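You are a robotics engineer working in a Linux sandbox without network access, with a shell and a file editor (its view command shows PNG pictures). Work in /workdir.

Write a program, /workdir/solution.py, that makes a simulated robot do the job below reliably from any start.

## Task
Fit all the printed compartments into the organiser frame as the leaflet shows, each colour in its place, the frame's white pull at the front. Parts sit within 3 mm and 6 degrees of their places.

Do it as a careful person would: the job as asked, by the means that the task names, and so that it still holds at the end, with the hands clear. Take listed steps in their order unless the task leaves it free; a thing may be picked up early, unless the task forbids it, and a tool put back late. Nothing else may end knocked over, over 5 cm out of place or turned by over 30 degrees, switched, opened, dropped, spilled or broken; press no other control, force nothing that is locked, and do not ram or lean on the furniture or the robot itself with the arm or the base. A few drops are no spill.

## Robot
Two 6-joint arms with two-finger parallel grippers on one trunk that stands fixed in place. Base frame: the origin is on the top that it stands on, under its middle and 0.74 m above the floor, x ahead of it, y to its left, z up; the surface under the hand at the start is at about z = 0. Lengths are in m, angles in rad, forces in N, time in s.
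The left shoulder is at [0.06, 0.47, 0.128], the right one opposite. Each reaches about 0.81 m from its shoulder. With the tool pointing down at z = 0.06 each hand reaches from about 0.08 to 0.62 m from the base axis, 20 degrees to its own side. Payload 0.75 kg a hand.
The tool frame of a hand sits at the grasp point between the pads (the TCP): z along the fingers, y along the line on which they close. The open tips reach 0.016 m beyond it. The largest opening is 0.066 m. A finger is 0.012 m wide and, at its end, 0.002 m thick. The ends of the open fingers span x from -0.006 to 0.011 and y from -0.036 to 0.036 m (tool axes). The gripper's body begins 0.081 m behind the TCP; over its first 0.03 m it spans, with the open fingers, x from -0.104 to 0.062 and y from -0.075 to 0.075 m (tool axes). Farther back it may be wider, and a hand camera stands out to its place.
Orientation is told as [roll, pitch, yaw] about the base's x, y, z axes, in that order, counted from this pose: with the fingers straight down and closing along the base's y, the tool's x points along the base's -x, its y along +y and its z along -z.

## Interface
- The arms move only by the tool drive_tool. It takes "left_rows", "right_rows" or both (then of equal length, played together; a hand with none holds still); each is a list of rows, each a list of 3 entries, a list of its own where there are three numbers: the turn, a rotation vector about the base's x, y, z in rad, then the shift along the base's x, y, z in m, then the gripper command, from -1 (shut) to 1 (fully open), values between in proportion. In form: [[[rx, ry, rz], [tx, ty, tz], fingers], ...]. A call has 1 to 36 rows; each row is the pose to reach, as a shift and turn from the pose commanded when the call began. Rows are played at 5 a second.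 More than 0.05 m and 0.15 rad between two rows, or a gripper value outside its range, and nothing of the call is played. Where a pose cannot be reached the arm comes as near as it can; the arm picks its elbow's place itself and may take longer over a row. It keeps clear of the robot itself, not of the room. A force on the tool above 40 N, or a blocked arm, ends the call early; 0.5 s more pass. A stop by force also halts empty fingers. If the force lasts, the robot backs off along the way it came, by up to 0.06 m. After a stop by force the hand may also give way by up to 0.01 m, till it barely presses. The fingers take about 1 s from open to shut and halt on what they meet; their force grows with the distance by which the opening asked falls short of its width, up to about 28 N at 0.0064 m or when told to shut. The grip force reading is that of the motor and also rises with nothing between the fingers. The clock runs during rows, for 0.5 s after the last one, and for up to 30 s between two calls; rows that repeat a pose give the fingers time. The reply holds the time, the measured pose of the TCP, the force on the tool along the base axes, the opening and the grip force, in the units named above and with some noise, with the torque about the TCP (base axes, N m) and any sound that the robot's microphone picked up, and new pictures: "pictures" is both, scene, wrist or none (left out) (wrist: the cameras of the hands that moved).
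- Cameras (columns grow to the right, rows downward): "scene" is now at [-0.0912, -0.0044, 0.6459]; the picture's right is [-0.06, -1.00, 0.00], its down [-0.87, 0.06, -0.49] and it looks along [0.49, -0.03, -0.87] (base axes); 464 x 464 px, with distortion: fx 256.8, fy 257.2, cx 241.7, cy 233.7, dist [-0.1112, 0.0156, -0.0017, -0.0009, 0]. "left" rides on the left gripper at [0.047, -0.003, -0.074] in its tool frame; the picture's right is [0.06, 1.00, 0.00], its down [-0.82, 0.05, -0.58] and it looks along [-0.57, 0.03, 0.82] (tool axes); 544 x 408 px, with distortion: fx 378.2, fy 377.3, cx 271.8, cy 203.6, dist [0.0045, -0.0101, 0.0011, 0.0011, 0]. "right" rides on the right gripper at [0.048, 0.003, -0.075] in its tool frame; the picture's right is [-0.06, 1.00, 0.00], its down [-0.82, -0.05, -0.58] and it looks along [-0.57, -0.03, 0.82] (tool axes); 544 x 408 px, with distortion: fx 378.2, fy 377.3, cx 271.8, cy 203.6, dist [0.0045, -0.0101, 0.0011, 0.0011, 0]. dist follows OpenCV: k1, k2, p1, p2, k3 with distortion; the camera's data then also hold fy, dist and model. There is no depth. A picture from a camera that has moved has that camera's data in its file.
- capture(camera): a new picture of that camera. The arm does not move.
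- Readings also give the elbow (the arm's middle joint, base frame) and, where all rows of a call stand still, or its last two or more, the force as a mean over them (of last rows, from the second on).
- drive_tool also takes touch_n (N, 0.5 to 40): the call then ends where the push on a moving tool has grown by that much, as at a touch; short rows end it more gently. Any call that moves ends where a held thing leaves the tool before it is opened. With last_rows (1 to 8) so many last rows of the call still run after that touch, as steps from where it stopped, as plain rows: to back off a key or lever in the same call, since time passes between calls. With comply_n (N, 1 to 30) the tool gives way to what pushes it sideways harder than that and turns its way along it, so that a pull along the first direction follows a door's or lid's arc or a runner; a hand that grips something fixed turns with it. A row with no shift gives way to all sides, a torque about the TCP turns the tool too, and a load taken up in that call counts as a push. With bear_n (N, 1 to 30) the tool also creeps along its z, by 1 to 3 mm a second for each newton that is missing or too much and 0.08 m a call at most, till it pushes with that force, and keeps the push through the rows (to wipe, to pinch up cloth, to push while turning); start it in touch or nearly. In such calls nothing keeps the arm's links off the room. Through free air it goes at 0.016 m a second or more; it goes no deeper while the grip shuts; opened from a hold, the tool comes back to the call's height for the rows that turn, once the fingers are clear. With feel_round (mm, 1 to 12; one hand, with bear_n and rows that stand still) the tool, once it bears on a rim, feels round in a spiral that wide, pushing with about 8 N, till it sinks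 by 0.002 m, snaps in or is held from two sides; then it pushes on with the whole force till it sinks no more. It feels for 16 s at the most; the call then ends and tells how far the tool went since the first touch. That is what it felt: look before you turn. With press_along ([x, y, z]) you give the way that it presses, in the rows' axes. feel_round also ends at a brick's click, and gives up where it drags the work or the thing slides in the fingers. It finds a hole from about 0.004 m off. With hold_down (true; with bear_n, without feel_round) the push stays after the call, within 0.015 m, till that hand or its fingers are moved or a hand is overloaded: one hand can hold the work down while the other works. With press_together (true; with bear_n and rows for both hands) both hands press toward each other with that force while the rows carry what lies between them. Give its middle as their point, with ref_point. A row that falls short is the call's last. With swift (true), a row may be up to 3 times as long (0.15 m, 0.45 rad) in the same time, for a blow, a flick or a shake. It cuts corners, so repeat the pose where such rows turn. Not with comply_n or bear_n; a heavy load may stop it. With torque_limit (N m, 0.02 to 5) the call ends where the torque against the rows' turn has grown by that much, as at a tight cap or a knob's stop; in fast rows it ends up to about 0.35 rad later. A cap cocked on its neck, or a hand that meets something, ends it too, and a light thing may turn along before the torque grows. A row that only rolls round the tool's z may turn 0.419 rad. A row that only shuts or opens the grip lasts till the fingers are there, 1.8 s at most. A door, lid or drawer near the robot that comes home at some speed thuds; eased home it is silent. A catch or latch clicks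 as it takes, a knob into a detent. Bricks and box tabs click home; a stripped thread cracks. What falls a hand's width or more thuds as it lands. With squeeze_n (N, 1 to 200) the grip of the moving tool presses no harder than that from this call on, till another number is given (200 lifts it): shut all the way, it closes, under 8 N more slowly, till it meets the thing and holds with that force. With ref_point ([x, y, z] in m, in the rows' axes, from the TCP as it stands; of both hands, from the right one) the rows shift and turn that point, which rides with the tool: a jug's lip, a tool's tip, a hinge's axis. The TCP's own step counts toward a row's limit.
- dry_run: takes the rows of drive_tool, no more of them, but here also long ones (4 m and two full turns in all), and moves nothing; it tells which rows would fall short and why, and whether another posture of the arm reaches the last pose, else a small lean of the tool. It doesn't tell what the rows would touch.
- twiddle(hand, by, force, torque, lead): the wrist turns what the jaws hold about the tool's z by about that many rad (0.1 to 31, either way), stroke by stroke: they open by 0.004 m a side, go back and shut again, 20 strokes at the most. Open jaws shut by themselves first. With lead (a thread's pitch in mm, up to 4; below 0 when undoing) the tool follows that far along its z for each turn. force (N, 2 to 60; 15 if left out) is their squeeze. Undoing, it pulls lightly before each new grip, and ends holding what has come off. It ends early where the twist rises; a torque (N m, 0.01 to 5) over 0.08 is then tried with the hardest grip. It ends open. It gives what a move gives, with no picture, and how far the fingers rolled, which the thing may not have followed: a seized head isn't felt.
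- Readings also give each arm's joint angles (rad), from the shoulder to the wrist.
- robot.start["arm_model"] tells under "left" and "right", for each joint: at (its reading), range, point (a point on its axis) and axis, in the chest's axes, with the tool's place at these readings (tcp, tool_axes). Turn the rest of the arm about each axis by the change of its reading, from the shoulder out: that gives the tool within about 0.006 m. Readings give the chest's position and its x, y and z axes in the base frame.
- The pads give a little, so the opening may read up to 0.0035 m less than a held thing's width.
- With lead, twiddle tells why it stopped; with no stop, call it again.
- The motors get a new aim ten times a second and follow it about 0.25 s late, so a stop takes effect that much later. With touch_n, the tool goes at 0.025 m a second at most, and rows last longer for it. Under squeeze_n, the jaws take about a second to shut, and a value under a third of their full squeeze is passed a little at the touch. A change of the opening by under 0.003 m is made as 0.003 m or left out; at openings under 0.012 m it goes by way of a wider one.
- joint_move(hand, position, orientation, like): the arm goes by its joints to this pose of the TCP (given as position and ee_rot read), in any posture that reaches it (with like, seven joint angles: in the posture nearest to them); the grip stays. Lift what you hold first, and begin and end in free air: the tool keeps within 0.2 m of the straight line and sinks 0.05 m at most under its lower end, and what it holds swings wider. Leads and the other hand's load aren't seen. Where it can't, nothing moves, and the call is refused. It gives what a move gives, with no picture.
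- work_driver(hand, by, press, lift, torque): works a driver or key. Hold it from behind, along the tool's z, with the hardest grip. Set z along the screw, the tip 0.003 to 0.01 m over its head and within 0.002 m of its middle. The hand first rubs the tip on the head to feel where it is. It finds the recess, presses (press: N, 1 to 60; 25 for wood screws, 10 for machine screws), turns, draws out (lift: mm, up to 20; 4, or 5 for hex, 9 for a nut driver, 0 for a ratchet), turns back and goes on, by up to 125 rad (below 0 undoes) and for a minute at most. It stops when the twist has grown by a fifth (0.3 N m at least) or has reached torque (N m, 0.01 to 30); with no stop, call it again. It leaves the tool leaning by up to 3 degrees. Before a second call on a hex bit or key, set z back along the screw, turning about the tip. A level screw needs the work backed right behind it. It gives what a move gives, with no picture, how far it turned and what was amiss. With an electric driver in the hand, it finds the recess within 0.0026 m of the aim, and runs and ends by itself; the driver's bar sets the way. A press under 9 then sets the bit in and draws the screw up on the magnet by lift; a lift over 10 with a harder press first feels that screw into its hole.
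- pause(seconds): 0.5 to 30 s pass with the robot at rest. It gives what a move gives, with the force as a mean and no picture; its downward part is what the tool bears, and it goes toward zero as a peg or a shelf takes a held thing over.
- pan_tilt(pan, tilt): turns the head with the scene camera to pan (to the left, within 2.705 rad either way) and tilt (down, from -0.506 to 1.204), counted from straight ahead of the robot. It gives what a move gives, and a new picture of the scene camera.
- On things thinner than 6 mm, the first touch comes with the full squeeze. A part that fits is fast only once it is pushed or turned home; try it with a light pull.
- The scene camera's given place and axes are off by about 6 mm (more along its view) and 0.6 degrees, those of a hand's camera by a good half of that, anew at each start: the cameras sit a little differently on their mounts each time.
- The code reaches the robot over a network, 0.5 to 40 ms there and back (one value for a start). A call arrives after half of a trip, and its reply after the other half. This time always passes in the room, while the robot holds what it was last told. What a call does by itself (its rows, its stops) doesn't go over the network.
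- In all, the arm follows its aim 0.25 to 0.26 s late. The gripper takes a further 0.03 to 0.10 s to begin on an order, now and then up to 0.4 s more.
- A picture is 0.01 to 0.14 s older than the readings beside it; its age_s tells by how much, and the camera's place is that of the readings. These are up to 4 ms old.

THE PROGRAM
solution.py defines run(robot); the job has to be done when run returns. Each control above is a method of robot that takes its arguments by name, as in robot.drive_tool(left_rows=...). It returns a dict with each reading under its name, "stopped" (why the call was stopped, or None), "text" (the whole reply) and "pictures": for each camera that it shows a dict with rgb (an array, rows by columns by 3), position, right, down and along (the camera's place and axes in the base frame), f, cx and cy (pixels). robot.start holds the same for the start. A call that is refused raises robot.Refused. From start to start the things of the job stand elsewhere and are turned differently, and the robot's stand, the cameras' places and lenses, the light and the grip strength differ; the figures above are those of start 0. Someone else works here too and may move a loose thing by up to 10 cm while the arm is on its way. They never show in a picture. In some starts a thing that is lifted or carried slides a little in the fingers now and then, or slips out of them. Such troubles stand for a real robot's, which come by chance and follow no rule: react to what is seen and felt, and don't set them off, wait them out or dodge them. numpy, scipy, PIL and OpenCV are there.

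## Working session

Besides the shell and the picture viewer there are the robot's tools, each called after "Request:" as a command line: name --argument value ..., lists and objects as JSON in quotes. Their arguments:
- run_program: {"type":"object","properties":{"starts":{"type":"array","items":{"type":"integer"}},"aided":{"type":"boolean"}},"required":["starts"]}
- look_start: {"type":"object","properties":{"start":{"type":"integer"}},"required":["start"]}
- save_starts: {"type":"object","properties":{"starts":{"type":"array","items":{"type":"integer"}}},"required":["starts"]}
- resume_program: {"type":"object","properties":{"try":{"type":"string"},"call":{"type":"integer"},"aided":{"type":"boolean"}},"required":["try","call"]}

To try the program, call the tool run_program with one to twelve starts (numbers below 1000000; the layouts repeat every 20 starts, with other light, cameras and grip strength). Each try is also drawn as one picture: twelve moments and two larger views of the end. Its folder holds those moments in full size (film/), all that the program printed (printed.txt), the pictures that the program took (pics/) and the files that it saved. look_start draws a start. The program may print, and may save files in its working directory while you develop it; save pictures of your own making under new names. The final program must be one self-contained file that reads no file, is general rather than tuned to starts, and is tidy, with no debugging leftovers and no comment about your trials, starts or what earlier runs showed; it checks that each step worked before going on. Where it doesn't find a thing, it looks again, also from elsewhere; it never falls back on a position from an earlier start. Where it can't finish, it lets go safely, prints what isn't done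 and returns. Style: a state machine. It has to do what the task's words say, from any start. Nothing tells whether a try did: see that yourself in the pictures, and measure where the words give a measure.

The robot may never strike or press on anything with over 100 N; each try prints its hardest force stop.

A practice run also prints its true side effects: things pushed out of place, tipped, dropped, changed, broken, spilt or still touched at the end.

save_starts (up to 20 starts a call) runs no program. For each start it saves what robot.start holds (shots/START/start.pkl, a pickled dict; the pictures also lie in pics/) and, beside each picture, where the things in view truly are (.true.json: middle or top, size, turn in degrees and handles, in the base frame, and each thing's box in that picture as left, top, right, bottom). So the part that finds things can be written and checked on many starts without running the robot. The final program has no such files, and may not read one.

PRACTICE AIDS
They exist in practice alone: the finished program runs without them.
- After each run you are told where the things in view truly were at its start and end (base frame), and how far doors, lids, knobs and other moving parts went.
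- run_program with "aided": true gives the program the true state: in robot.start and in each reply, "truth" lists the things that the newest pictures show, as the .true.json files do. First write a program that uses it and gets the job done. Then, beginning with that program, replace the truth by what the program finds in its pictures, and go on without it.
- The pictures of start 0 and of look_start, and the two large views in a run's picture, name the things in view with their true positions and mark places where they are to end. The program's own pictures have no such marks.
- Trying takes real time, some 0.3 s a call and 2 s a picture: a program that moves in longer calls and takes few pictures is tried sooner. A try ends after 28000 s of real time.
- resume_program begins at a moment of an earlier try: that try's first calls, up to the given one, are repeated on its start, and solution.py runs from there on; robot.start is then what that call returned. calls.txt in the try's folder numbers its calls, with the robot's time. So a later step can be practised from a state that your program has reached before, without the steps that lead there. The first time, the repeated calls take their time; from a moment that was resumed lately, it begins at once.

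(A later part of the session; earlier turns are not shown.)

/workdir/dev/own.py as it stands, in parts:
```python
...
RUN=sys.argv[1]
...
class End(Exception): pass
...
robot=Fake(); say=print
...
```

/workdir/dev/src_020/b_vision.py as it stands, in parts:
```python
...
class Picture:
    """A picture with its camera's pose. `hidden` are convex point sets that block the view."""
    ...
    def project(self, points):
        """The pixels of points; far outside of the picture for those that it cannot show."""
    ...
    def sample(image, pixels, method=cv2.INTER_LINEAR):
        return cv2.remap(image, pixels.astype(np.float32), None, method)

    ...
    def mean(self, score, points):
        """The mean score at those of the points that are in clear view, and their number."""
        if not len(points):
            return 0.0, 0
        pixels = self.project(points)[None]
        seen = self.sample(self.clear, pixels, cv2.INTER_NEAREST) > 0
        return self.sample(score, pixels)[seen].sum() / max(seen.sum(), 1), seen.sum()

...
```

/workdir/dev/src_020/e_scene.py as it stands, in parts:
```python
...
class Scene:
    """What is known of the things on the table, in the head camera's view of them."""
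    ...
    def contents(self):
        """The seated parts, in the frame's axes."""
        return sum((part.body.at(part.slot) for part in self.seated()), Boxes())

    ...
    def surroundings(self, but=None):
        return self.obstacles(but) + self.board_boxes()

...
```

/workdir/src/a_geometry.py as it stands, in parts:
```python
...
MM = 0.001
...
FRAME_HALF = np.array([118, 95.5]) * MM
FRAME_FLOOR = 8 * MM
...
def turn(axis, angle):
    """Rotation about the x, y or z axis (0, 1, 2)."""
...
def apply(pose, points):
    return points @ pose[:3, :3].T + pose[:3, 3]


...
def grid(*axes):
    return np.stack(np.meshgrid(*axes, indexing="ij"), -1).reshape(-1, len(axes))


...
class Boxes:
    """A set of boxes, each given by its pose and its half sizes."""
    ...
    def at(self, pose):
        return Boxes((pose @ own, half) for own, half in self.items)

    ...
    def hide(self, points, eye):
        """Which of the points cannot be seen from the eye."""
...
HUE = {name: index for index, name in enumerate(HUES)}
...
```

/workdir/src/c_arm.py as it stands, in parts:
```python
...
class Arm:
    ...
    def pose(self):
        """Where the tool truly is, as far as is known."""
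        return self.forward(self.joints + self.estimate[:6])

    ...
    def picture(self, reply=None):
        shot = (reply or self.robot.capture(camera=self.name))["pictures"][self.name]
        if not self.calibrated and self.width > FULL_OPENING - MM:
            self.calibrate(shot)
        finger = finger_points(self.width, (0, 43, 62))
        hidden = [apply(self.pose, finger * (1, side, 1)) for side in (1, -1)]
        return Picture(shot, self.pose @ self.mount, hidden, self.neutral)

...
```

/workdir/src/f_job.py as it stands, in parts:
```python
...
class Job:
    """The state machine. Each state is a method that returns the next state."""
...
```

```bash
cd /workdir && cat src/e_scene.py
```

```text
# ------------------------------------------------------------------------------------- scene

WORK_MIDDLE = np.array([0.35, 0.0, 0.02])
WORK_RADIUS = 0.62


class Scene:
    """What is known of the things on the table, in the head camera's view of them."""

    def __init__(self):
        self.frame = Frame()
        self.parts = [Part(letter, colour) for letter, colour in STEPS]
        self.leaflet = None
        self.ends = None  # the y of the table's right and left end
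        self.boards = {}
        self.neutral = None

    def seated(self):
        return [part for part in self.parts if part.seated]

    def loose(self):
        return [part for part in self.parts if not part.seated]

    def contents(self):
        """The seated parts, in the frame's axes."""
        return sum((part.body.at(part.slot) for part in self.seated()), Boxes())

    def tray(self):
        """The frame's walls and floor with the seated parts, in the frame's axes."""
        return self.frame.walls + self.contents()

    def fixtures(self):
        """What the hands have to keep clear of, besides the things of the job."""
        right, left = self.ends / MM
        return (self.leaflet + POLE + ARM_FEET + box((-200, left, 0), (1000, 2000, 1000))
                + box((-200, -2000, 0), (1000, right, 1000)))

    def board_boxes(self):
        return sum((BOARD.at(pose) for pose in self.boards.values()), Boxes())

    def others(self, but=None):
        """The loose parts whose places are known."""
        return [part for part in self.loose() if part is not but and part.pose is not None]

    def obstacles(self, but=None):
        """All that stands up from the table and the boards and is not of the frame."""
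        return sum((part.body.at(part.pose) for part in self.others(but)), self.fixtures())

    def surroundings(self, but=None):
        return self.obstacles(but) + self.board_boxes()

    def level_at(self, place):
        """The height of the surface at a place."""
        floors = self.board_boxes() + self.frame.body.at(self.frame.pose)
        gap = floors.distance(np.r_[place[:2], MM][None])[0]
        return 0.0 if len(self.boards) == 2 and gap > 10 * MM else BOARD_HEIGHT

    def frame_model(self, pose):
        """The edges and the solids of the frame and all that is seated in it."""
        seated = self.seated()
        edges = np.vstack([self.frame.edges] + [edges_at(p.slot, p.edges) for p in seated])
        solids = sum((p.walls.at(p.slot) for p in seated), self.frame.walls)
        return edges_at(pose, edges), solids.at(pose)

    @staticmethod
    def frame_likeness(picture):
        return np.where(picture.hues == HUE["wood"], -1, 1).astype(np.float32)

    def part_likeness(self, picture, part, frame):
        """How much each pixel looks like a part, leaving out what is alike in the frame."""
        same = sum((p.body.at(p.slot) for p in self.seated() if p.hue == part.hue), Boxes())
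        other = sum((p.core.at(p.slot) for p in self.seated() if p.hue != part.hue), Boxes())
        alike = picture.covered(same.at(frame))
        if part.hue == HUE["neutral"]:
            alike |= picture.covered(self.frame.halo.at(frame)) & ~picture.covered(other.at(frame))
        score = picture.likeness(part.colour)
        return np.where(alike, np.minimum(score, 0), score)

    def frame_agrees(self, picture, pose, blockers):
        """Whether the frame's outline is where the pose has it, and not a cell farther on."""
        eye = picture.pose[:3, 3]
        bare = np.float32(picture.hues == HUE["wood"])
        dark = np.float32((picture.hues == HUE["neutral"]) & (picture.light < -0.7))
        inner = blockers + self.contents().at(pose)
        outer = inner + self.frame.body.at(pose) + self.surroundings()
        for k in range(4):
            a, b = np.roll(FRAME_HALF, k)
            along = np.linspace(-b, b, 40) * 0.9
            side = pose @ turn(2, k * np.pi / 2)
            within = apply(side, grid(a - np.arange(10, 35, 5) * MM, along, [FRAME_FLOOR]))
            beyond = apply(side, grid(a + np.arange(10, 40, 5) * MM, along, [12 * MM]))
            for wrong, points, solids in ((bare, within, inner), (dark, beyond, outer)):
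                share, count = picture.mean(wrong, points[~solids.hide(points, eye)])
                if count > 10 and share > 0.5:
                    return False
        return True

    def find_fixtures(self, picture):
        """Finds the leaflet's lower edge, with wood before and beside it, and the table's ends."""
        step = 4 * MM
        middle = np.array([0.57, 0, 0])
        view, axis = picture.top_view(self.frame_likeness(picture), middle, 0.8, step)
        half = round(LEAFLET_HALF / step)
        template = -np.ones((2 * half + 17, 17), np.float32)
        template[8:-8, 8:] = 1
        response = cv2.filter2D(view, -1, template)
        response[:, np.abs(axis) > 0.12] = response[np.abs(axis) > 0.22] = -np.inf
        self.leaflet = LEAFLET.at(shift(*middle[:2] + axis[list(cv2.minMaxLoc(response)[3])]))
        off_table = axis[view[:, (axis > -0.37) & (axis < 0.05)].mean(1) > 0.1]
        self.ends = np.array([off_table[off_table < -0.5].max(initial=-0.8),
                              off_table[off_table > 0.5].min(initial=0.8)])

    def find_frame(self, picture):
        """Finds the frame, with its pull told by the white. Tells whether it did."""
        score = self.frame_likeness(picture)
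        body = self.frame.body + self.contents()
        dark = np.where(picture.light < -0.6, score, -1)
        found = [picture.search(score, body, shift(*seed), 0.1, np.pi / 2)
                 for seed in picture.peaks(dark, WORK_MIDDLE, 0.22, 0.15, 2)]
        pose, match = max(found, key=lambda pair: pair[1], default=(None, 0))
        if match < 0.55:
            return False
        choices = pose, pose @ turn(2, np.pi)
        if self.seated():
            pose = max(choices, key=lambda choice: choice[:3, 0] @ self.frame.pose[:3, 0])
        else:
            white = np.float32(np.where(picture.hues == HUE["wood"], 0.3, 1) * np.exp(picture.light))
            lines = [grid(np.arange(-25, 26, 5), [y], [22]) * MM for y in range(-110, -97, 3)]
            pulls = [max(picture.mean(white, apply(choice, line))[0] for line in lines)
                     for choice in choices]
            if max(pulls) < 1.25 * min(pulls):
                return False
            pose = choices[np.argmax(pulls)]
        fit = picture.fit(*self.frame_model(pose), pose, sigmas((0, 0, 1.5), (5, 5, 0)))
        self.frame.pose = fit.motion @ pose
        return True

    def find_parts(self, picture, wanted):
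        """Finds the wanted ones among the loose parts. Returns those that it did not find."""
        missing = []
        for part in sorted(self.loose(), key=lambda p: (p in wanted, p.hue == HUE["neutral"])):
            if part in wanted:
                score = self.part_likeness(picture, part, self.frame.pose)
                found = [picture.search(score, part.core, shift(*seed, self.level_at(seed)), 0.04,
                                        np.pi / len(part.symmetries))
                         for seed in picture.peaks(score, WORK_MIDDLE, WORK_RADIUS, PITCH, 4)]
                pose, match = max(found, key=lambda pair: pair[1], default=(None, 0))
                if match < 0.35:
                    missing.append(part)
                    continue
                part.pose = picture.on_level(pose, self.level_at(pose[:2, 3]))
            if part.pose is not None:
                for points in part.body.at(part.pose).corners():
                    picture.mask(points, 0)
        twins = [part for part in wanted if part.colour == "yellow" and part not in missing]
        if len(twins) == 2 and twins[0].pose[1, 3] < twins[1].pose[1, 3]:
            twins[0].pose, twins[1].pose = twins[1].pose, twins[0].pose
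        return missing

    def find_boards(self, picture):
        """Finds each board as the even, pale patch of wood that lies around its parts."""
        wood = (picture.hues == HUE["wood"]) & (picture.clear > 0)
        redness = picture.chroma[..., 0]
        for side in {1, -1} - set(self.boards):
            places = [part.pose[:3, 3] for part in self.others() if side * part.pose[1, 3] > 0.05]
            if len(places) < 3:
                continue
            middle = np.median(places, 0)
            patch = wood & (picture.silhouette(middle + 0.08 * CUBE * (1, 1, 0)) > 0)
            even = np.clip((np.median(redness[patch]) + 0.04 - redness) / 0.03, -1, 1)
            whole = Picture(picture.shot, picture.pose, neutral=picture.neutral)
            pose, _ = whole.search(np.float32(np.where(wood, even, 0.5)), BOARD, shift(*middle[:2]),
                                   0.07, 0.3)
            fit = picture.fit(edges_at(pose, BOARD_EDGES), Boxes(), pose,
                              sigmas((0, 0, 3), (12, 12, 0)))
            self.boards[side] = fit.motion @ pose if fit.good(0.35) else pose

    def update(self, picture, wanted):
        """Takes in a picture of the head camera. Returns the wanted things that it lacks."""
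        self.neutral = picture.neutral
        if self.leaflet is None:
            self.find_fixtures(picture)
        for points in (self.leaflet + ARM_FEET).corners():
            picture.mask(points, 0)
        sides = np.clip(self.ends + (0.05, -0.05), -WORK_RADIUS, WORK_RADIUS)
        picture.keep(grid(np.linspace(0.07, 0.62, 5), np.linspace(*sides, 9), (0, 0.04)))
        if self.frame in wanted and not self.find_frame(picture):
            return wanted
        missing = self.find_parts(picture, [thing for thing in wanted if thing is not self.frame])
        self.find_boards(picture)
        return missing
```

```bash
cd /workdir && cat src/f_job.py
```

```text
# --------------------------------------------------------------------------------------- job

PARK = (0.27, 0.46, 0.2)
TRAVEL_HEIGHT = 0.10  # of an empty hand
HEAD_POSES = ((0.0, 1.0), (0.25, 0.9), (-0.25, 0.9), (0.0, 1.15))
MAX_ATTEMPTS = 7  # for each part
MAX_SLIDES = 8
MAX_SETBACKS = 40


def corner_miss(part, offset):
    """The farthest that a corner of the part is off its seat, sideways and upwards."""
    miss = apply(offset, part.corners) - part.corners
    return norm(miss[:, :2], axis=1).max(), miss[:, 2].max()


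def sits_well(part, offset, tolerance=2.5 * MM):
    return any(max(corner_miss(part, offset @ symmetry)) < tolerance
               for symmetry in part.symmetries)


class Job:
    """The state machine. Each state is a method that returns the next state."""

    def __init__(self, robot):
        self.robot = robot
        self.arms = [Arm(robot, name) for name in ("left", "right")]
        self.scene = Scene()
        self.arm = self.part = self.grasp = None
        self.held = None  # the pose of the held part in the tool frame
        self.seen = None  # the pose of the part, as the hand last saw it
        self.setbacks = self.slides = 0
        self.inspected = False

    def run(self):
        state = self.survey
        while state:
            try:
                state = state()
            except (Setback, self.robot.Refused) as setback:
                print(f"{state.__name__}: {setback}")
                self.setbacks += 1
                if self.setbacks < MAX_SETBACKS:
                    state = self.survey
                else:
                    state = self.withdraw if self.setbacks < MAX_SETBACKS + 3 else None
        undone = [part.colour for part in self.scene.loose()]
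        print("Not fitted: " + ", ".join(undone) if undone else "All compartments are fitted.")

    # Moving about

    def lifted(self, arm, extra=0.0):
        """The way up, till neither the hand nor its load can touch anything."""
        start, way = arm.pose, []
        if self.holding(arm):
            height = CARRY_LEVEL - apply(start @ self.held, self.part.corners)[:, 2].min()
        else:
            back = drawn_back(start, 22 * MM)
            if start[2, 3] < TRAVEL_HEIGHT - 10 * MM and arm.reaches(back, reserve=False):
                start, way = back, [back]
            height = TRAVEL_HEIGHT - start[2, 3]
        tops = [raised(start, h) for h in np.arange(height + extra, 5 * MM, -10 * MM)]
        return way + [top for top in tops if arm.reaches(top, reserve=False)][:1]

    def park(self, arm, extra=0.0):
        place = shift(*np.multiply(PARK, (1, arm.side, 1)))
        if norm(arm.pose[:3, 3] - place[:3, 3]) > 0.04:
            arm.move(*self.lifted(arm, extra), place @ DOWN)

    def travel(self, arm, *poses, look=False):
        for other in self.arms:
            if other is not arm:
                self.park(other)
        return arm.move(*self.lifted(arm), *poses, look=look)

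    def holding(self, arm):
        if arm is not self.arm or self.held is None:
            return False
        if abs(arm.width - self.grasp.span) > min(6 * MM, 0.7 * self.grasp.span):
            self.held = None
        return self.held is not None

    def check_grip(self):
        if not self.holding(self.arm):
            raise Setback(f"the {self.part.colour} part is not between the fingers")

    def let_go(self, arm):
        """Opens the fingers just enough to free whatever they have."""
        arm.set_fingers(min(max(arm.width + RELEASE_GAP, 16 * MM), FULL_OPENING))
        if arm is self.arm:
            self.held = None

    def clear_hands(self):
        """Parks both arms. Only a part that is well held goes along."""
        for arm in sorted(self.arms, key=lambda arm: arm is not self.arm):
            if arm.opening == 0 and not self.holding(arm):
                self.let_go(arm)
            self.park(arm, extra=50 * MM)

    # Seeing

    def frame_pose(self, arm):
        return arm.offset @ self.scene.frame.pose if arm.frame is None else arm.frame

    def slot_pose(self):
        return self.frame_pose(self.arm) @ self.part.slot @ self.grasp.symmetry

    def sight_frame(self, arm, picture, pose=None, blockers=Boxes()):
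        """Finds the frame in a hand's picture, near where it is expected, and learns from it."""
        pose = self.frame_pose(arm) if pose is None else pose
        pivot = shift(*arm.pose[:3, 3])
        for sigma in (sigmas(0.8, 2.5), sigmas(1.5, 6)):
            fit = picture.fit(*self.scene.frame_model(pose), pivot, sigma, blockers)
            seen = fit.motion @ pose
            if fit.good() and self.scene.frame_agrees(picture, seen, blockers):
                if fit.complete():
                    seen = arm.learn(picture, self.scene.frame, seen, 0.0)
                arm.frame = seen
                return
        raise Setback("the frame is not where it was")

    def overlook_frame(self, arm):
        """Looks at the whole frame with an empty hand. Returns the picture."""
        scene, pose = self.scene, self.frame_pose(arm)
        heading = np.arctan2(*(pose[:2, 3] - arm.shoulder[:2])[::-1])
        heading += (0, 45, -45)[self.setbacks % 3] * DEG
        arm.opening = FULL_OPENING
        picture = self.travel(arm, viewpoint(arm, pose[:3, 3], 0.27, heading, scene.surroundings()),
                              look=True)
        pose, _ = picture.search(scene.frame_likeness(picture), scene.frame.body + scene.contents(),
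                                 pose, 60 * MM, 8 * DEG)
        for _ in range(2):
            pose = picture.fit(*scene.frame_model(pose), pose, sigmas(3, (7, 7, 10))).motion @ pose
        self.sight_frame(arm, picture, pose)
        arm.offset = shift(*(arm.frame - scene.frame.pose)[:2, 3])
        arm.neutral = picture.neutral
        return picture

    def fit_part(self, picture, pose, *spreads, pivot=None, part=None):
        """Fits the part's edges near a pose, with one spread after the other till it is good."""
        part = part or self.part
        pivot = pose @ shift(z=PART_HEIGHT) if pivot is None else pivot
        blockers = self.scene.frame_model(self.frame_pose(self.arm))[1]
        fit = Fit(np.eye(4))
        for sigma in spreads:
            wider = picture.fit(*part.model(pose), pivot, sigma, blockers)
            if not fit.good(0.6) or wider.good(fit.support + 0.05):
                fit = wider
            if fit.good(0.8):
                break
        return fit.motion @ pose, fit

    def outline_agrees(self, picture, pose):
        """Whether the part's colour lies where the pose has it, and not a cell farther on."""
        score = self.scene.part_likeness(picture, self.part, self.frame_pose(self.arm))
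        best, match = picture.search(score, self.part.core, pose, 55 * MM, 0)
        return match < 0.25 or norm((best - pose)[:2, 3]) < 15 * MM

    def sight_part(self, picture, pose, *spreads):
        """Finds the loose part near a pose in the hand's picture. Tells whether it did."""
        pose, fit = self.fit_part(picture, pose, *spreads)
        if not fit.good(0.6) or not self.outline_agrees(picture, pose):
            return False
        if fit.complete() and tilt(pose) < 6 * DEG and self.frame_gap(pose) > 0:
            pose = self.arm.learn(picture, self.part, pose, self.part.pose[2, 3])
        self.seen = pose
        return True

    def locate(self, picture, rough):
        """Finds the loose part around a rough pose, standing or else in whatever way it fell."""
        part = self.part
        score = self.scene.part_likeness(picture, part, self.arm.frame)
        pose, match = picture.search(score, part.core, rough, 70 * MM, np.pi / len(part.symmetries))
        if match < 0.25:
            if self.frame_gap(rough) > 0:
                raise Setback(f"the {part.colour} part is not where it was")
            pose = rough
        levels = [self.fit_part(picture, picture.on_level(pose, level), sigmas((1.5, 1.5, 3), 3))
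                  for level in (0, BOARD_HEIGHT)]
        standing, _ = max(levels, key=lambda pair: pair[1].support)
        if self.sight_part(picture, standing, sigmas(1.5, 2.5), sigmas(4, 7)):
            return True

        def merit(pose, fit):
            covered = picture.covered(part.core.at(pose)) & (picture.clear > 0)
            return fit.support * fit.count ** 0.15 * max(score[covered].sum(), 0)

        guesses = [picture.search(score, part.core, guess, 35 * MM, np.pi / 4)
                   for guess in fallen_poses(part, pose[:3, 3])]
        poses = [guess for guess, _ in sorted(guesses, key=lambda pair: -pair[1])]
        for count, sigma in ((48, sigmas(7, 7)), (16, sigmas(4, 5)), (4, sigmas(2, 3))):
            fits = [self.fit_part(picture, pose, sigma) for pose in poses[:count]]
            fits.sort(key=lambda pair: -merit(*pair))
            poses = [pose for pose, _ in fits]
        return fits[0][1].good(0.7) and self.sight_part(picture, poses[0], sigmas(2, 3))

    def frame_gap(self, pose):
        """How far the part at that pose is from the frame's outline; negative within it."""
        outline = apply(pose, self.part.corners) * (1, 1, 0) + (0, 0, FRAME_HEIGHT / 2)
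        return self.scene.frame.body.at(self.frame_pose(self.arm)).distance(outline).min()

    def seat_offset(self, picture, pose):
        """Finds the frame beside the part at that pose. Returns the part's pose in its slot."""
        arm = self.arm
        in_hand = inv(arm.pose) @ pose
        self.sight_frame(arm, picture, blockers=self.part.walls.at(pose))
        return inv(arm.frame @ self.part.slot) @ arm.pose @ in_hand

    def sight_held(self, picture):
        """Finds the held part in the hand's picture."""
        self.check_grip()
        tool = self.arm.pose
        pose, fit = self.fit_part(picture, tool @ self.held, sigmas((1, 2, 1), (2, 1, 2)),
                                  sigmas((3, 10, 3), (7, 2, 7)), pivot=tool @ shift(*PAD))
        if not fit.good(0.55):
            raise Setback(f"the {self.part.colour} part has shifted in the fingers")
        self.held = inv(tool) @ pose

    def sight_slot(self, picture):
        """Finds the held part and the frame. Returns the part's offset from its seat."""
        self.sight_held(picture)
        return inv(self.grasp.symmetry) @ self.seat_offset(picture, self.arm.pose @ self.held)

    def all_seated(self, overview):
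        """Checks the fitted parts in a picture of the whole frame. Those in doubt become loose."""
        seated = self.scene.seated()
        for part in seated:
            part.seated, part.pose = False, self.scene.frame.pose @ part.slot
            slot = self.arm.frame @ part.slot
            pose, fit = self.fit_part(overview, slot, sigmas(1, 1.5), part=part)
            part.seated = (fit.count == 0  # it is hidden
                           or fit.support > 0.45 and sits_well(part, inv(slot) @ pose, 3.5 * MM))
        return all(part.seated for part in seated)

    def neighbours(self, picture):
        """All that is around the part, placed by the hand's picture where that shows it."""
        arm, scene = self.arm, self.scene
        nudge = (self.seen - arm.offset @ self.part.pose)[:2, 3]
        offset = shift(*nudge * (norm(nudge) < 35 * MM)) @ arm.offset
        boxes = TABLE + scene.tray().at(arm.frame) + (scene.fixtures() + scene.board_boxes()).at(offset)
        for other in scene.others(self.part):
            pose = offset @ other.pose
            if norm((pose - self.seen)[:2, 3]) < 0.15 and other.colour != self.part.colour:
                score = scene.part_likeness(picture, other, arm.frame)
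                seen, match = picture.search(score, other.core, pose, 25 * MM, 10 * DEG)
                pose = seen if match > 0.55 else pose
            boxes += other.body.at(pose)
        return boxes

    # Planning

    def over_slot(self, offset):
        """The tool's pose that has the held part at that offset from its seat."""
        return self.slot_pose() @ offset @ inv(self.held)

    def plan(self, arm, pose, obstacles):
        """The arm's best way to take the part from that pose to its slot, or None."""
        frame = self.frame_pose(arm)
        around_slot = self.scene.tray().at(frame) + self.scene.fixtures().at(arm.offset)
        return plan_grasp(arm, self.part, pose, frame, obstacles, around_slot)

    def plan_by_survey(self, pose):
        """The best way to take the part to its slot from a pose in the head camera's view."""
        scene = self.scene
        obstacles = scene.surroundings(self.part) + scene.tray().at(scene.frame.pose)
        grasps = [self.plan(arm, arm.offset @ pose, obstacles.at(arm.offset)) for arm in self.arms]
        return min(filter(None, grasps), key=lambda grasp: grasp.cost, default=None)

    def in_frame(self, part):
        if part.pose is None:
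            return False
        return (np.abs(inv(self.scene.frame.pose) @ part.pose)[:2, 3] < FRAME_HALF + 10 * MM).all()

    def frame_astray(self, tolerance):
        """Whether the frame is turned, or that far from the best place that it can slide to."""
        home = plan_slide(self.scene.frame, self.scene.surroundings())[-1]
        x, y, yaw = flat(inv(home) @ self.scene.frame.pose)
        return np.hypot(x, y) > tolerance or abs(yaw) > 10 * DEG

    def plan_rest(self):
        """A free place for the held part, best one that it can go on from, and the tool's pose."""
        arm, part, scene = self.arm, self.part, self.scene
        obstacles = scene.obstacles(part) + (scene.frame.halo + scene.contents()).at(scene.frame.pose)
        solids = TABLE + (obstacles + scene.board_boxes()).at(arm.offset)
        near = arm.shoulder[:2] + (0.25, -0.12 * arm.side)
        choices = []
        for x, y, yaw in free_places(part, obstacles, scene.board_boxes(), near):
            place = planar(x, y, yaw, scene.level_at((x, y)))
            tool = plan_set_down(arm, part, self.held, arm.offset @ place, solids)
            if tool is not None:
                if self.plan_by_survey(place):
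                    return place, tool
                choices.append((place, tool))
            if len(choices) == 20:
                break
        if not choices:
            raise Setback(f"there is no room to set the {part.colour} part down")
        return choices[0]

    # States

    def survey(self):
        """Parks both arms and finds everything with the head camera."""
        scene = self.scene
        self.clear_hands()
        for arm in self.arms:
            arm.frame = None
            if not arm.calibrated and not self.holding(arm):
                arm.set_fingers(FULL_OPENING)
                arm.picture()
        hidden = [points for arm in self.arms for points in arm.outlines()]
        wanted = [scene.frame] + scene.loose()
        if self.holding(self.arm):
            hidden.append(apply(self.arm.pose @ self.held, self.part.corners))
            wanted.remove(self.part)
        for pan, nod in HEAD_POSES:
            shot = self.robot.pan_tilt(pan=pan, tilt=nod)["pictures"]["scene"]
            wanted = scene.update(Picture(shot, camera_pose(shot), hidden, scene.neutral), wanted)
            if not wanted:
                break
        if scene.frame in wanted:
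            raise Setback("the frame is not in sight")
        return self.set_down if self.holding(self.arm) else self.choose

    def choose(self):
        """Picks the next part in the leaflet's order, and the arm for it."""
        scene = self.scene
        waiting = [part for part in scene.loose() if part.attempts < MAX_ATTEMPTS]
        if not waiting or any(self.in_frame(part) for part in scene.loose() if part not in waiting):
            return self.withdraw if self.inspected or not scene.seated() else self.inspect
        self.part = part = next(filter(self.in_frame, waiting), waiting[0])
        if part.pose is None:
            part.attempts += 1
            raise Setback(f"the {part.colour} part is not in sight")
        self.grasp = self.plan_by_survey(part.pose)
        if self.slides < MAX_SLIDES and not self.in_frame(part):
            if self.frame_astray(60 * MM if self.grasp and scene.seated() else 22 * MM):
                return self.slide_frame
        part.attempts += 1
        self.arm = self.grasp.arm if self.grasp else self.arms[int(part.pose[1, 3] < 0)]
        if part.attempts in (3, 5) and abs(part.pose[1, 3]) < 0.1:
            self.arm = next(arm for arm in self.arms if arm is not self.arm)
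        if self.arm.frame is None:
            overview = self.overlook_frame(self.arm)
            if not any(map(self.in_frame, scene.loose())) and not self.all_seated(overview):
                part.attempts -= 1
                return self.choose
        return self.approach

    def slide_frame(self):
        """Pinches the frame's wall and slides it within reach of both arms, pull to the front."""
        scene = self.scene
        self.slides += 1
        way = plan_slide(scene.frame, scene.surroundings())
        arm, grip, count = plan_pinch(self.arms, way, scene.contents() + scene.frame.pull,
                                      scene.surroundings())
        if arm is None:
            return self.choose
        self.arm = arm
        self.overlook_frame(arm)
        arm.opening = PINCH_OPENING
        self.sight_frame(arm, self.travel(arm, raised(arm.frame @ grip, 70 * MM), look=True))
        self.sight_frame(arm, arm.move(raised(arm.frame @ grip, 35 * MM), look=True))
        pinch = arm.frame @ grip
        arm.move(pinch, stride=10 * MM, free=False)
        if (arm.pose - pinch)[2, 3] > 7 * MM:
            raise Setback("the fingers did not get down over the frame's wall")
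        arm.set_fingers(0.0)
        if not 2 * MM < arm.width < 9 * MM:
            raise Setback("the fingers missed the frame's wall")
        bias = planar(*flat(pinch @ inv(grip))) @ inv(way[0])
        arm.move(*(bias @ place @ grip for place in way[1:count]), free=False)
        arm.set_fingers(PINCH_OPENING)
        return self.survey

    def approach(self):
        """Looks at the part from above, from other sides if need be, and settles the grasp."""
        arm, part = self.arm, self.part
        rough = arm.offset @ part.pose
        heading = flat(rough @ self.grasp.grip @ DOWN)[2] if self.grasp else 0.0
        arm.opening, ups = FULL_OPENING, []
        for swing in np.array([0, 1, 2, -1]) * np.pi / 2 + (part.attempts - 1) * 0.7:
            view = viewpoint(arm, (rough @ shift(z=PART_HEIGHT))[:3, 3], 0.2, heading + swing,
                             self.scene.surroundings())
            picture = self.travel(arm, view, look=True)
            if self.locate(picture, rough):
                if tilt(self.seen) < TIPPED or any(up @ self.seen[:3, 2] > 0.97 for up in ups):
                    break
                ups.append(self.seen[:3, 2])  # how a part lies is told by two views that agree
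        else:
            raise Setback(f"the {part.colour} part is not where it was")
        if norm((self.seen - arm.frame @ part.slot)[:3, 3]) < 15 * MM:
            in_hand = inv(arm.pose) @ self.seen
            if sits_well(part, self.seat_offset(picture, self.seen)):
                part.seated = True
                return self.choose
            self.seen = arm.pose @ in_hand
        obstacles = self.neighbours(picture)
        in_turn = part is next(p for p in self.scene.loose() if p is part or p.attempts < MAX_ATTEMPTS)
        self.grasp = (in_turn and self.plan(arm, self.seen, obstacles)
                      or plan_rescue(arm, part, self.seen, obstacles))
        if not self.grasp:
            raise Setback(f"the {arm.name} hand finds no grip on the {part.colour} part")
        return self.grip

    def grip(self):
        """Goes down around the part and shuts the fingers."""
        arm, part, grip = self.arm, self.part, self.grasp.grip
        arm.opening = self.grasp.opening
        above = drawn_back(self.seen @ grip, GRIP_DEPTH + 17 * MM)
        picture = arm.move(raised(above, 25 * MM), above, look=True)
        if not self.sight_part(picture, self.seen, sigmas(1.5, 3), sigmas(3, 6)):
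            raise Setback(f"the {part.colour} part is not where it was")
        goal = self.seen @ grip
        if norm((inv(goal) @ arm.pose)[:2, 3]) > 2.5 * MM:
            arm.move(drawn_back(goal, GRIP_DEPTH + 7 * MM), stride=10 * MM)
        arm.move(goal, stride=10 * MM, free=False)
        if (inv(goal) @ arm.pose)[2, 3] < -6 * MM:
            raise Setback(f"the fingers did not get down around the {part.colour} part")
        arm.set_fingers(0.0)
        miss = to_twist(inv(goal) @ arm.pose) * (0, 1, 0, 1, 0, 1)
        self.held = inv(grip @ from_twist(miss))
        self.check_grip()
        return self.set_down if self.grasp.symmetry is None else self.carry

    def carry(self):
        """Takes the part over its place."""
        self.part.pose = self.scene.frame.pose @ self.part.slot
        goal = self.over_slot(shift(z=CARRY_LEVEL - FRAME_FLOOR))
        self.sight_slot(self.travel(self.arm, goal, look=True))
        return self.insert

    def insert(self):
        """Lines the part up just above its neighbours' rims and brings it in between them."""
        arm, part = self.arm, self.part
        *tilted, straight = entry_ways(part, part.slot @ self.grasp.symmetry, self.scene.contents())
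        ways = [way for way in tilted if arm.reaches(*map(self.over_slot, way))] or [straight]
        for attempt in range(6):
            hover, *way = ways[attempt % len(ways)]
            for _ in range(4):
                offset = self.sight_slot(arm.ease(self.over_slot(hover)))
                if corner_miss(part, inv(hover) @ offset)[0] < 1.8 * MM / np.sqrt(1 + attempt):
                    break
            arm.move(*map(self.over_slot, way), stride=3 * MM, free=False)
            if (arm.pose - self.over_slot(way[-1]))[2, 3] < 5 * MM:
                return self.lower
            arm.move(self.over_slot(straight[0]), stride=10 * MM, free=False)
        raise Setback(f"the {part.colour} part catches on a rim")

    def lower(self):
        """Lowers the part onto its seat, or as far as the fingers can go."""
        arm, part = self.arm, self.part
        stop = release_height(self.slot_pose(), inv(self.held), self.scene.tray().at(arm.frame))
        drift = np.zeros(2)
        for _ in range(4 if stop < np.inf else 0):
            above, goal = (self.over_slot(shift(*-drift, level))
                           for level in (ENTRY_LEVEL, stop or -3 * MM))
            picture = arm.move(above, above, goal, stride=6 * MM, free=False, look=True)
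            offset = self.sight_slot(picture)
            if corner_miss(part, offset)[0] < 2.5 * MM and offset[2, 3] < stop + 5 * MM:
                return self.release
            drift += 0.7 * offset[:2, 3]
        raise Setback(f"the {part.colour} part does not go into its place")

    def release(self):
        """Lets go, rises and checks that the part has sunk into its seat."""
        arm, part = self.arm, self.part
        self.let_go(arm)
        self.inspected = False
        picture = arm.move(*self.lifted(arm) or [arm.pose], stride=15 * MM, look=True)
        pose, fit = self.fit_part(picture, self.slot_pose(), sigmas(1.5, 3))
        part.seated = (fit.good(0.55) and self.outline_agrees(picture, pose)
                       and sits_well(part, self.seat_offset(picture, pose)))
        return self.choose

    def set_down(self):
        """Stands the held part on a free spot, from where it can be taken anew."""
        arm, part = self.arm, self.part
        lift = self.lifted(arm)
        if lift:
            self.sight_held(arm.move(*lift, stride=15 * MM, look=True))
        part.pose, tool = self.plan_rest()
        self.travel(arm, raised(tool, CARRY_LEVEL - FRAME_FLOOR))
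        arm.move(raised(tool, 20 * MM))
        arm.move(raised(tool, -4 * MM), stride=8 * MM, free=False)
        self.let_go(arm)
        return self.survey

    def inspect(self):
        """Looks over the filled frame, and sends the parts that it doubts to a closer look."""
        self.inspected = True
        self.all_seated(self.overlook_frame(self.arm))
        return self.choose

    def withdraw(self):
        """Lets go of all and takes the hands clear."""
        if self.holding(self.arm):
            arm = self.arm
            lowest = apply(arm.pose @ self.held, self.part.corners)[:, 2].min()
            arm.move(raised(arm.pose, -lowest), stride=10 * MM, free=False)
            self.let_go(arm)
        self.clear_hands()


def run(robot):
    Job(robot).run()
```

```bash
cd /workdir && ls runs | tail -8 && cat runs/021_start50/printed.txt | tail -30; cat dev/replay.py; cat dev/show.py
```

```text
020_start61
020_start62
020_start63
020_start64
021_start50
021_start52
021_start56
021_start61
slide_frame: @9 the frame is not where it was
unseated red 71
appr 73 red seated tilt 2
insert: @108 the frame is not where it was
l -89 L4 L2 L3 L1 L2 L1 L2 L1 L3 L3
r 1 L2 L1 L4 L1 L2 L1 L2 L2 L1 L2
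ins 3 3 2 4 2 3 2 3 2
All compartments are fitted.
real 1224 s
# usage: replay.py RUN [last_call] [calls to draw, comma separated]
exec(open('dev/lib.py').read())
run_name=sys.argv[1]; last=int(sys.argv[2]) if len(sys.argv)>2 else 10**6
draw=[int(x) for x in sys.argv[3].split(',')] if len(sys.argv)>3 and sys.argv[3] else []
first=int(sys.argv[4]) if len(sys.argv)>4 else 0
L=load(run_name)
import os
for h in ['hook']+os.environ.get('HOOK','').split(): exec(open(f'dev/{h}.py').read())
class End(Exception): pass
class Fake:
    class Refused(Exception): pass
    def __init__(s): s.start=L[0][2]; s.k=0
    log=property(lambda s: range(s.k+1))
    def __getattr__(s,name):
        def call(**kw):
            s.k+=1
            if s.k>=len(L) or s.k>last: raise End('end')
            n,k0,r=L[s.k]
            if n!=name or {k for k in kw if 'rows' in k}!={k for k in k0 if 'rows' in k} or kw.get('pictures')!=k0.get('pictures'): raise End(f'diverged at {s.k}: {name} vs {n}')
            return r
        return call
robot=Fake(); shown={}
_fit=Picture.fit; _search=Picture.search; _move=Arm.move; _print=print
def print(*a,**k):
    if robot.k>=first: _print(*a,**k)
def canvas(p):
    if robot.k not in shown:
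        im=(255*(p.shot['rgb']/255.)**.8*(.65+.35*p.clear[...,None])).astype('u1'); z=816/im.shape[1]
        im=cv2.resize(im,None,fx=z,fy=z,interpolation=cv2.INTER_CUBIC); cv2.putText(im,str(robot.k),(5,25),0,.9,(255,0,0),2); shown[robot.k]=im
    return shown[robot.k],816/p.clear.shape[1]
def fit(p,edges,solids,pivot,sigma,blockers=Boxes(),**kw):
    f=_fit(p,edges,solids,pivot,sigma,blockers,**kw)
    if sys._getframe(2).f_code.co_name in('<listcomp>','locate'): return f
    print(f'   [{robot.k}] fit {sys._getframe(1).f_code.co_name} n{len(edges)} sup {f.support:.2f} cnt {f.count:.0f}',to_twist(inv(pivot)@f.motion@pivot)/sigmas(1,1),'spread %.2f %.2f'%((f.spread[:3]/DEG).max(),(f.spread[3:]/MM).max()))
    if robot.k in draw:
        im,z=canvas(p); seen=p.visible(edges_at(f.motion,edges),solids.at(f.motion)+blockers)
        if len(seen):
            px=p.project(seen[:,:3]); n=(p.project(seen[:,:3]+1e-4*seen[:,3:6])-px)[:,::-1]*(1,-1); n/=norm(n,axis=1)[:,None]
            n*=np.sign(((p.project(seen[:,:3]+1e-4*seen[:,6:9])-px)*n).sum(1))[:,None]
            a,w=p.crossings(seen,px,n,4); ok=w[:,8]*np.exp(-.5*(a[:,8]/.8)**2)>.4
            for u,o in zip(px,ok): cv2.circle(im,tuple(int(x) for x in np.round((u+.5)*z-.5)),2 if not o else 1,(0,255,0) if o else (255,0,255),-1)
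    return f
def search(p,score,body,guess,reach,sweep):
    pose,m=_search(p,score,body,guess,reach,sweep)
    if reach==35*MM or reach==25*MM: return pose,m
    if (p.clear.shape[1]>500 or robot.k in draw) and sys._getframe(1).f_code.co_name!='<listcomp>': print(f'   [{robot.k}] search {m:.2f}',(flat(pose)-flat(guess))/(MM,MM,DEG))
    if robot.k in draw:
        im,z=canvas(p)
        for P in body.at(pose).corners(): cv2.polylines(im,[np.round(p.project(P[[1,3,7,5]])*z).astype('i4')],True,(0,200,255),1)
    return pose,m
def move(a,*poses,**kw):
    r=_move(a,*poses,**kw); e=to_twist(a.pose@inv(poses[-1])); e[3:]=(a.pose-poses[-1])[:3,3]
    print(f'[{robot.k}] {sys._getframe(1).f_code.co_name} {a.name[0]} at',np.round(a.pose[:3,3]*1000),'err',e/sigmas(1,1),'w%.1f'%(a.width*1000)); return r
Picture.fit=fit; Picture.search=search; Arm.move=move
job=Job(robot)
try: job.run()
except End as e: _print(e)
_print([a.estimate[:6]/DEG for a in job.arms],[a.neutral*100 for a in job.arms if a.neutral is not None])
if shown: sheet(shown.values(),'dev/a.png',2)
exec(open('dev/lib.py').read())
L=load(sys.argv[1]); a,b=int(sys.argv[2]),int(sys.argv[3]); z=float(sys.argv[4]) if len(sys.argv)>4 else .7; ims=[]
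for k in range(a,min(b+1,len(L))):
    for n,v in L[k][2]['pictures'].items():
        im=cv2.resize((255*(v['rgb']/255.)**.8).astype('u1'),None,fx=z,fy=z,interpolation=cv2.INTER_AREA); cv2.putText(im,f'{k}{n[0]}',(5,20),0,.7,(255,0,0),2); ims.append(im)
sheet(ims,'dev/a.png',int(1700/(544*z)))
```

```bash
cd /workdir && HOOK="hook_rep" timeout 550 python dev/replay.py 021_start50 110 9,71,106,108 0 2>&1 | awk '/\[(7|8|9|10|69|70|71|72|73|10[4-9])\]/ || !/\[[0-9]+\]/' | cut -c1-200
```

```text
   [7] fit find_frame n2308 sup 0.64 cnt 752 [-0.  -0.   2.7 -0.7  0.6 -0. ] spread 0.10 0.68
   [7] fit find_boards n374 sup 0.81 cnt 255 [-0.  -0.   0.5 -4.7  4.  -0. ] spread 0.12 0.64
   [7] fit find_boards n374 sup 0.96 cnt 275 [-0.  -0.   0.5 -7.5  3.9  0. ] spread 0.11 0.68
[8] travel r at [ 305. -154.  153.] err [-0.8  0.5  0.1 -0.3  0.1 -1.4] w66.1
   [8] search 0.74 [-6.5 -1.7 -1. ]
   [8] fit overlook_frame n2308 sup 0.74 cnt 793 [-1.3  0.3 -0.3  0.1  3.8 -0.7] spread 0.07 0.10
   [8] fit overlook_frame n2308 sup 0.74 cnt 793 [-0.  0. -0. -0.  0. -0.] spread 0.07 0.10
   [8] fit sight_frame n2308 sup 0.74 cnt 794 [ 0. -0. -0. -0. -0. -0.] spread 0.07 0.19
[9] travel r at [458. -79.  95.] err [ 0.3  1.5 -0.5 -1.8  0.4 -6.5] w24.5
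   [9] fit sight_frame n2308 sup 0.41 cnt 113 [-0.9  1.4  1.  -5.8  3.   1.2] spread 0.46 1.10
   [9] fit sight_frame n2308 sup 0.43 cnt 118 [-1.2  2.1  1.2 -5.2  4.  -0.5] spread 0.40 0.90
slide_frame: @9 the frame is not where it was
[10] park r at [ 271. -461.  211.] err [-1.6 -0.3  0.1  0.8 -0.7 11.4] w24.5
[69] insert l at [269. -69.  69.] err [ 0.6  0.1  0.2  1.1  2.3 -5.3] w42.7
[70] lower l at [270. -73.  63.] err [ 0.4 -0.   0.  -0.5  1.3 -1. ] w42.7
   [70] fit fit_part n220 sup 0.73 cnt 81 [ 0.1 -0.3  0.   0.1 -0.1 -0.2] spread 0.28 0.08
   [70] fit fit_part n220 sup 0.73 cnt 81 [ 0.1 -0.3  0.   0.1 -0.1 -0.2] spread 0.28 0.08
   [70] fit sight_frame n3144 sup 0.51 cnt 94 [-0.1 -0.7  0.  -0.1  0.5 -0.4] spread 0.14 0.22
[72] release l at [265. -73.  99.] err [ 0.3 -0.1  0.3  0.1  0.1 -0.5] w53.6
   [72] fit fit_part n220 sup 0.87 cnt 92 [ 1.   0.6  0.2  3.4 -3.4  6.2] spread 0.46 0.26
   [72] search 0.55 [-2.6  1.5  0. ]
   [72] fit sight_frame n3144 sup 0.61 cnt 206 [-0.1  0.3  0.   0.2 -0.4  0.2] spread 0.12 0.24
unseated red 71
[73] park l at [270. 459. 214.] err [-1.8 -0.5  0.1  0.3 -0.7 13.7] w53.6
appr 73 red seated tilt 2
Traceback (most recent call last):
  File "/workdir/dev/replay.py", line 56, in <module>
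    try: job.run()
         ~~~~~~~^^
  File "src/f_job.py", line 41, in run
    state = state()
  File "<string>", line 26, in insert
IndexError: string index out of range
```

```bash
cd /workdir && cat dev/hook_rep.py; cat dev/own.py; python dev/show.py 021_start50 100 110 0.75
```

```text
import sys
_ins = Job.insert
_mv = Arm.move
_T = []
def move(a, *p, **k):
    r = _mv(a, *p, **k)
    f = sys._getframe(1).f_code.co_name
    if f == "insert" and k.get("stride") == 3 * MM:
        kind = "d" if len(p) == 1 else ("L" if (p[0] - p[-1])[1, 3] > 0 else "R")
        _T.append(kind + ("+" if (a.pose - p[-1])[2, 3] < 5 * MM else "-"))
    if f == "ease": _T.append(".")
    return r
Arm.move = move
def insert(self):
    if self.part.colour != "yellow": return _ins(self)
    out = []
    for k in range(REPS):
        _T.clear(); k0 = len(self.robot.log)
        r = _ins(self)
        _N.pop()
        if k < REPS - 1:
            self.arm.move(self.over_slot(shift(z=ENTRY_LEVEL)), self.over_slot(shift(z=50 * MM)), stride=8 * MM, free=False)
            self.sight_slot(self.arm.move(self.over_slot(shift(0.004 * (k % 5 - 2), 0.004 * (k % 2), 72 * MM)), look=True))
        t = "".join(_T)
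        out.append(t[-2] + str(len(t) - 2) if "-" not in t else f"{t}@{k0}")
    print(self.arm.name[0], "%.0f" % (flat(self.arm.pose @ DOWN)[2] / DEG), *out)
    return r
Job.insert = insert
REPS = 10
# usage: own.py RUN hookfile : replays a run with its own solution.py
import sys,pickle,cv2
RUN=sys.argv[1]
src=open(f'runs/{RUN}/solution.py').read().split('# ---- DEV LOGGING')[0]
exec(compile(src,'sol','exec'))
np.set_printoptions(linewidth=200,suppress=True,precision=1)
L=pickle.load(open(f'runs/{RUN}/log.pkl','rb'))
class End(Exception): pass
def un(r):
    return {**r,'pictures':{k:{**v,'rgb':cv2.imdecode(v['rgb'],1)} for k,v in r['pictures'].items()}}
class Fake:
    class Refused(Exception): pass
    def __init__(s): s.start=un(L[0][2]); s.k=0
    log=property(lambda s: range(s.k+1))
    def __getattr__(s,name):
        def call(**kw):
            s.k+=1
            if s.k>=len(L): raise End('end')
            n,k0,r=L[s.k]
            if n!=name or {k for k in kw if 'rows' in k}!={k for k in k0 if 'rows' in k} or kw.get('pictures')!=k0.get('pictures'): raise End(f'diverged at {s.k}')
            return un(r)
        return call
robot=Fake(); say=print
def print(*a,**k): pass
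exec(open(sys.argv[2]).read())
try: Job(robot).run()
except End as e: say(RUN,e)
```

View /workdir/dev/a.png

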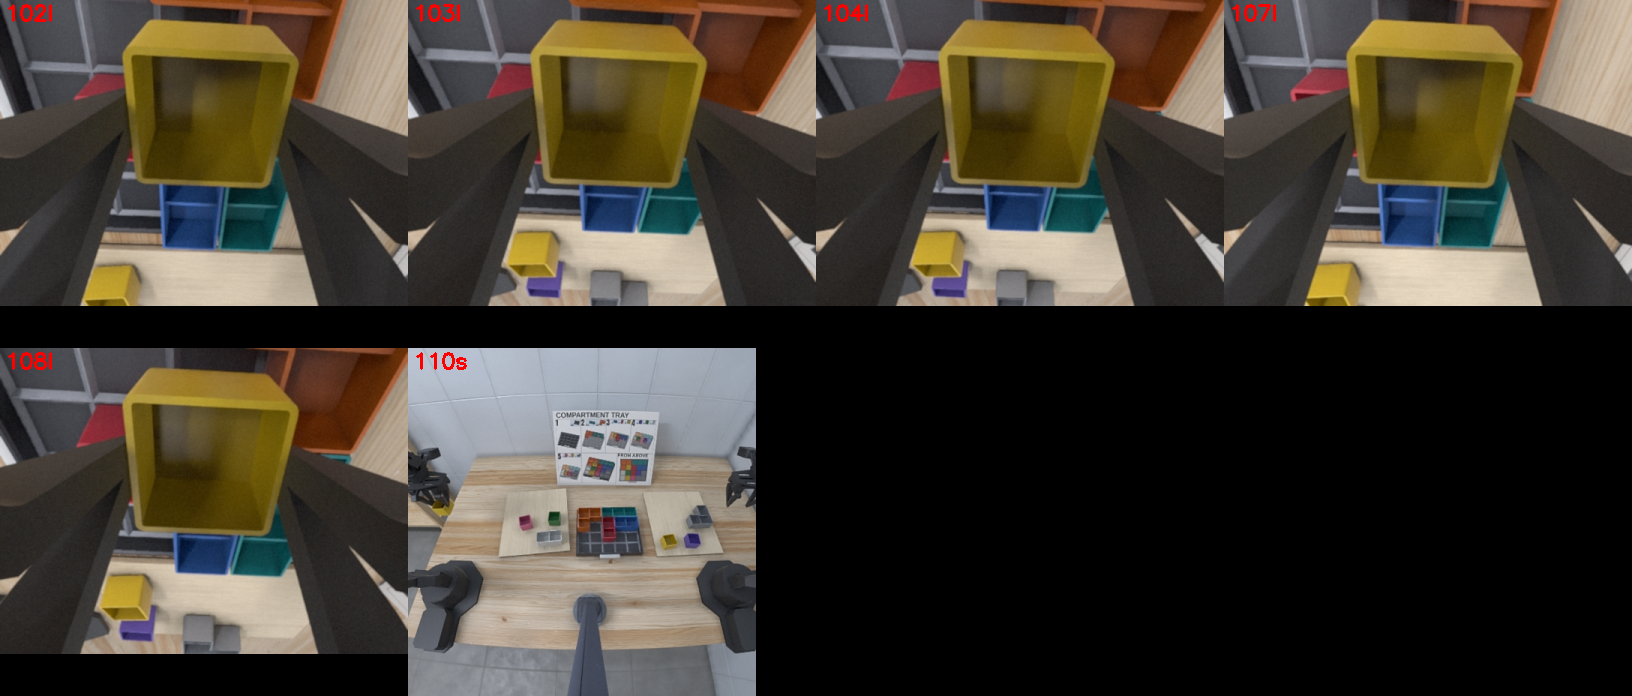

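```bash
cd /workdir && cat > dev/hook_fa.py <<'EOF'
import sys
_fit=Picture.fit
def fit(p,edges,solids,pivot,sigma,blockers=Boxes()):
    f=_fit(p,edges,solids,pivot,sigma,blockers)
    if sys._getframe(1).f_code.co_name=='sight_frame': _F.append((round(float(f.support),2),round(float(f.count))))
    return f
Picture.fit=fit
_F=[]
_fa=Scene.frame_agrees
def fa(s,p,pose,b):
    r=_fa(s,p,pose,b)
    if not r: _F.append('disagree')
    return r
Scene.frame_agrees=fa
_sf=Job.sight_frame
def sf(s,*a,**k):
    _F.clear()
    try:
        _sf(s,*a,**k)
    except Setback:
        say('FAIL',robot.k,sys._getframe(1).f_code.co_name,_F); raise
    if _F[-1][0]<0.52 or len(_F)>1: say('  low',robot.k,sys._getframe(1).f_code.co_name,_F)
Job.sight_frame=sf
EOF
(timeout 560 python dev/own.py 021_start50 dev/hook_fa.py > dev/fa50.txt 2>&1 &
timeout 560 python dev/own.py 020_start59 dev/hook_fa.py > dev/fa59.txt 2>&1 ; wait); cat dev/fa50.txt; echo; cat dev/fa59.txt
```

```text
FAIL 9 slide_frame [(0.41, 113), (0.43, 118)]
  low 70 seat_offset [(0.51, 94)]
FAIL 108 seat_offset [(0.66, 236), 'disagree', (0.66, 236), 'disagree']

FAIL 168 seat_offset [(0.64, 249), 'disagree', (0.64, 249), 'disagree']
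FAIL 188 seat_offset [(0.64, 257), 'disagree', (0.64, 256), 'disagree']
```

```bash
cd /workdir && cat > dev/hook_fb.py <<'EOF'
import os
_fa=Scene.frame_agrees
def fa(self,picture,pose,blockers):
    r=_fa(self,picture,pose,blockers)
    if not r:
        im=cv2.resize((255*(picture.shot['rgb']/255.)**.7).astype('u1'),None,fx=1.5,fy=1.5)
        eye = picture.pose[:3, 3]
        bare = np.float32(picture.hues == HUE["wood"])
        dark = np.float32((picture.hues == HUE["neutral"]) & (picture.light < -0.7))
        inner = blockers + self.contents().at(pose)
        outer = inner + self.frame.body.at(pose) + self.surroundings()
        for k in range(4):
            a, b = np.roll(FRAME_HALF, k)
            along = np.linspace(-b, b, 40) * 0.9
            side = pose @ turn(2, k * np.pi / 2)
            within = apply(side, grid(a - np.arange(10, 35, 5) * MM, along, [FRAME_FLOOR]))
            beyond = apply(side, grid(a + np.arange(10, 40, 5) * MM, along, [12 * MM]))
            for nm,wrong, points, solids in (('bare',bare, within, inner), ('dark',dark, beyond, outer)):
                P=points[~solids.hide(points, eye)]
                share, count = picture.mean(wrong, P)
                say(robot.k,k,nm,round(float(share),2),count)
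                if len(P):
                    px=picture.project(P); w=picture.sample(wrong,px[None])[0]; c=picture.sample(picture.clear,px[None],cv2.INTER_NEAREST)[0]
                    for u,ww,cc in zip(px,w,c):
                        if cc: cv2.circle(im,tuple(int(x*1.5) for x in u),2,(255,0,255) if ww>.5 else (0,255,0),-1)
        cv2.imwrite(f'dev/fb_{RUN}.png',im[...,::-1]); raise End('x')
    return r
Scene.frame_agrees=fa
EOF
(timeout 560 python dev/own.py 021_start50 dev/hook_fb.py > dev/fa50.txt 2>&1 &
timeout 560 python dev/own.py 020_start59 dev/hook_fb.py > dev/fa59.txt 2>&1 ; wait); cat dev/fa50.txt; echo; cat dev/fa59.txt; python -c "
import cv2,numpy as np
cv2.imwrite('dev/a.png',np.hstack([cv2.imread('dev/fb_021_start50.png'),cv2.imread('dev/fb_020_start59.png')]))"
```

```text
108 0 bare 0.53 20
108 0 dark 0.01 27
108 1 bare 0.0 0
108 1 dark 0.0 38
108 2 bare 0.0 0
108 2 dark 0.0 0
108 3 bare 0.0 60
108 3 dark 0.0 4
021_start50 x

168 0 bare 0.0 0
168 0 dark 0.0 0
168 1 bare 0.0 0
168 1 dark 0.0 0
168 2 bare 0.0 0
168 2 dark 0.0 15
168 3 bare 0.82 11
168 3 dark 0.0 0
020_start59 x
```

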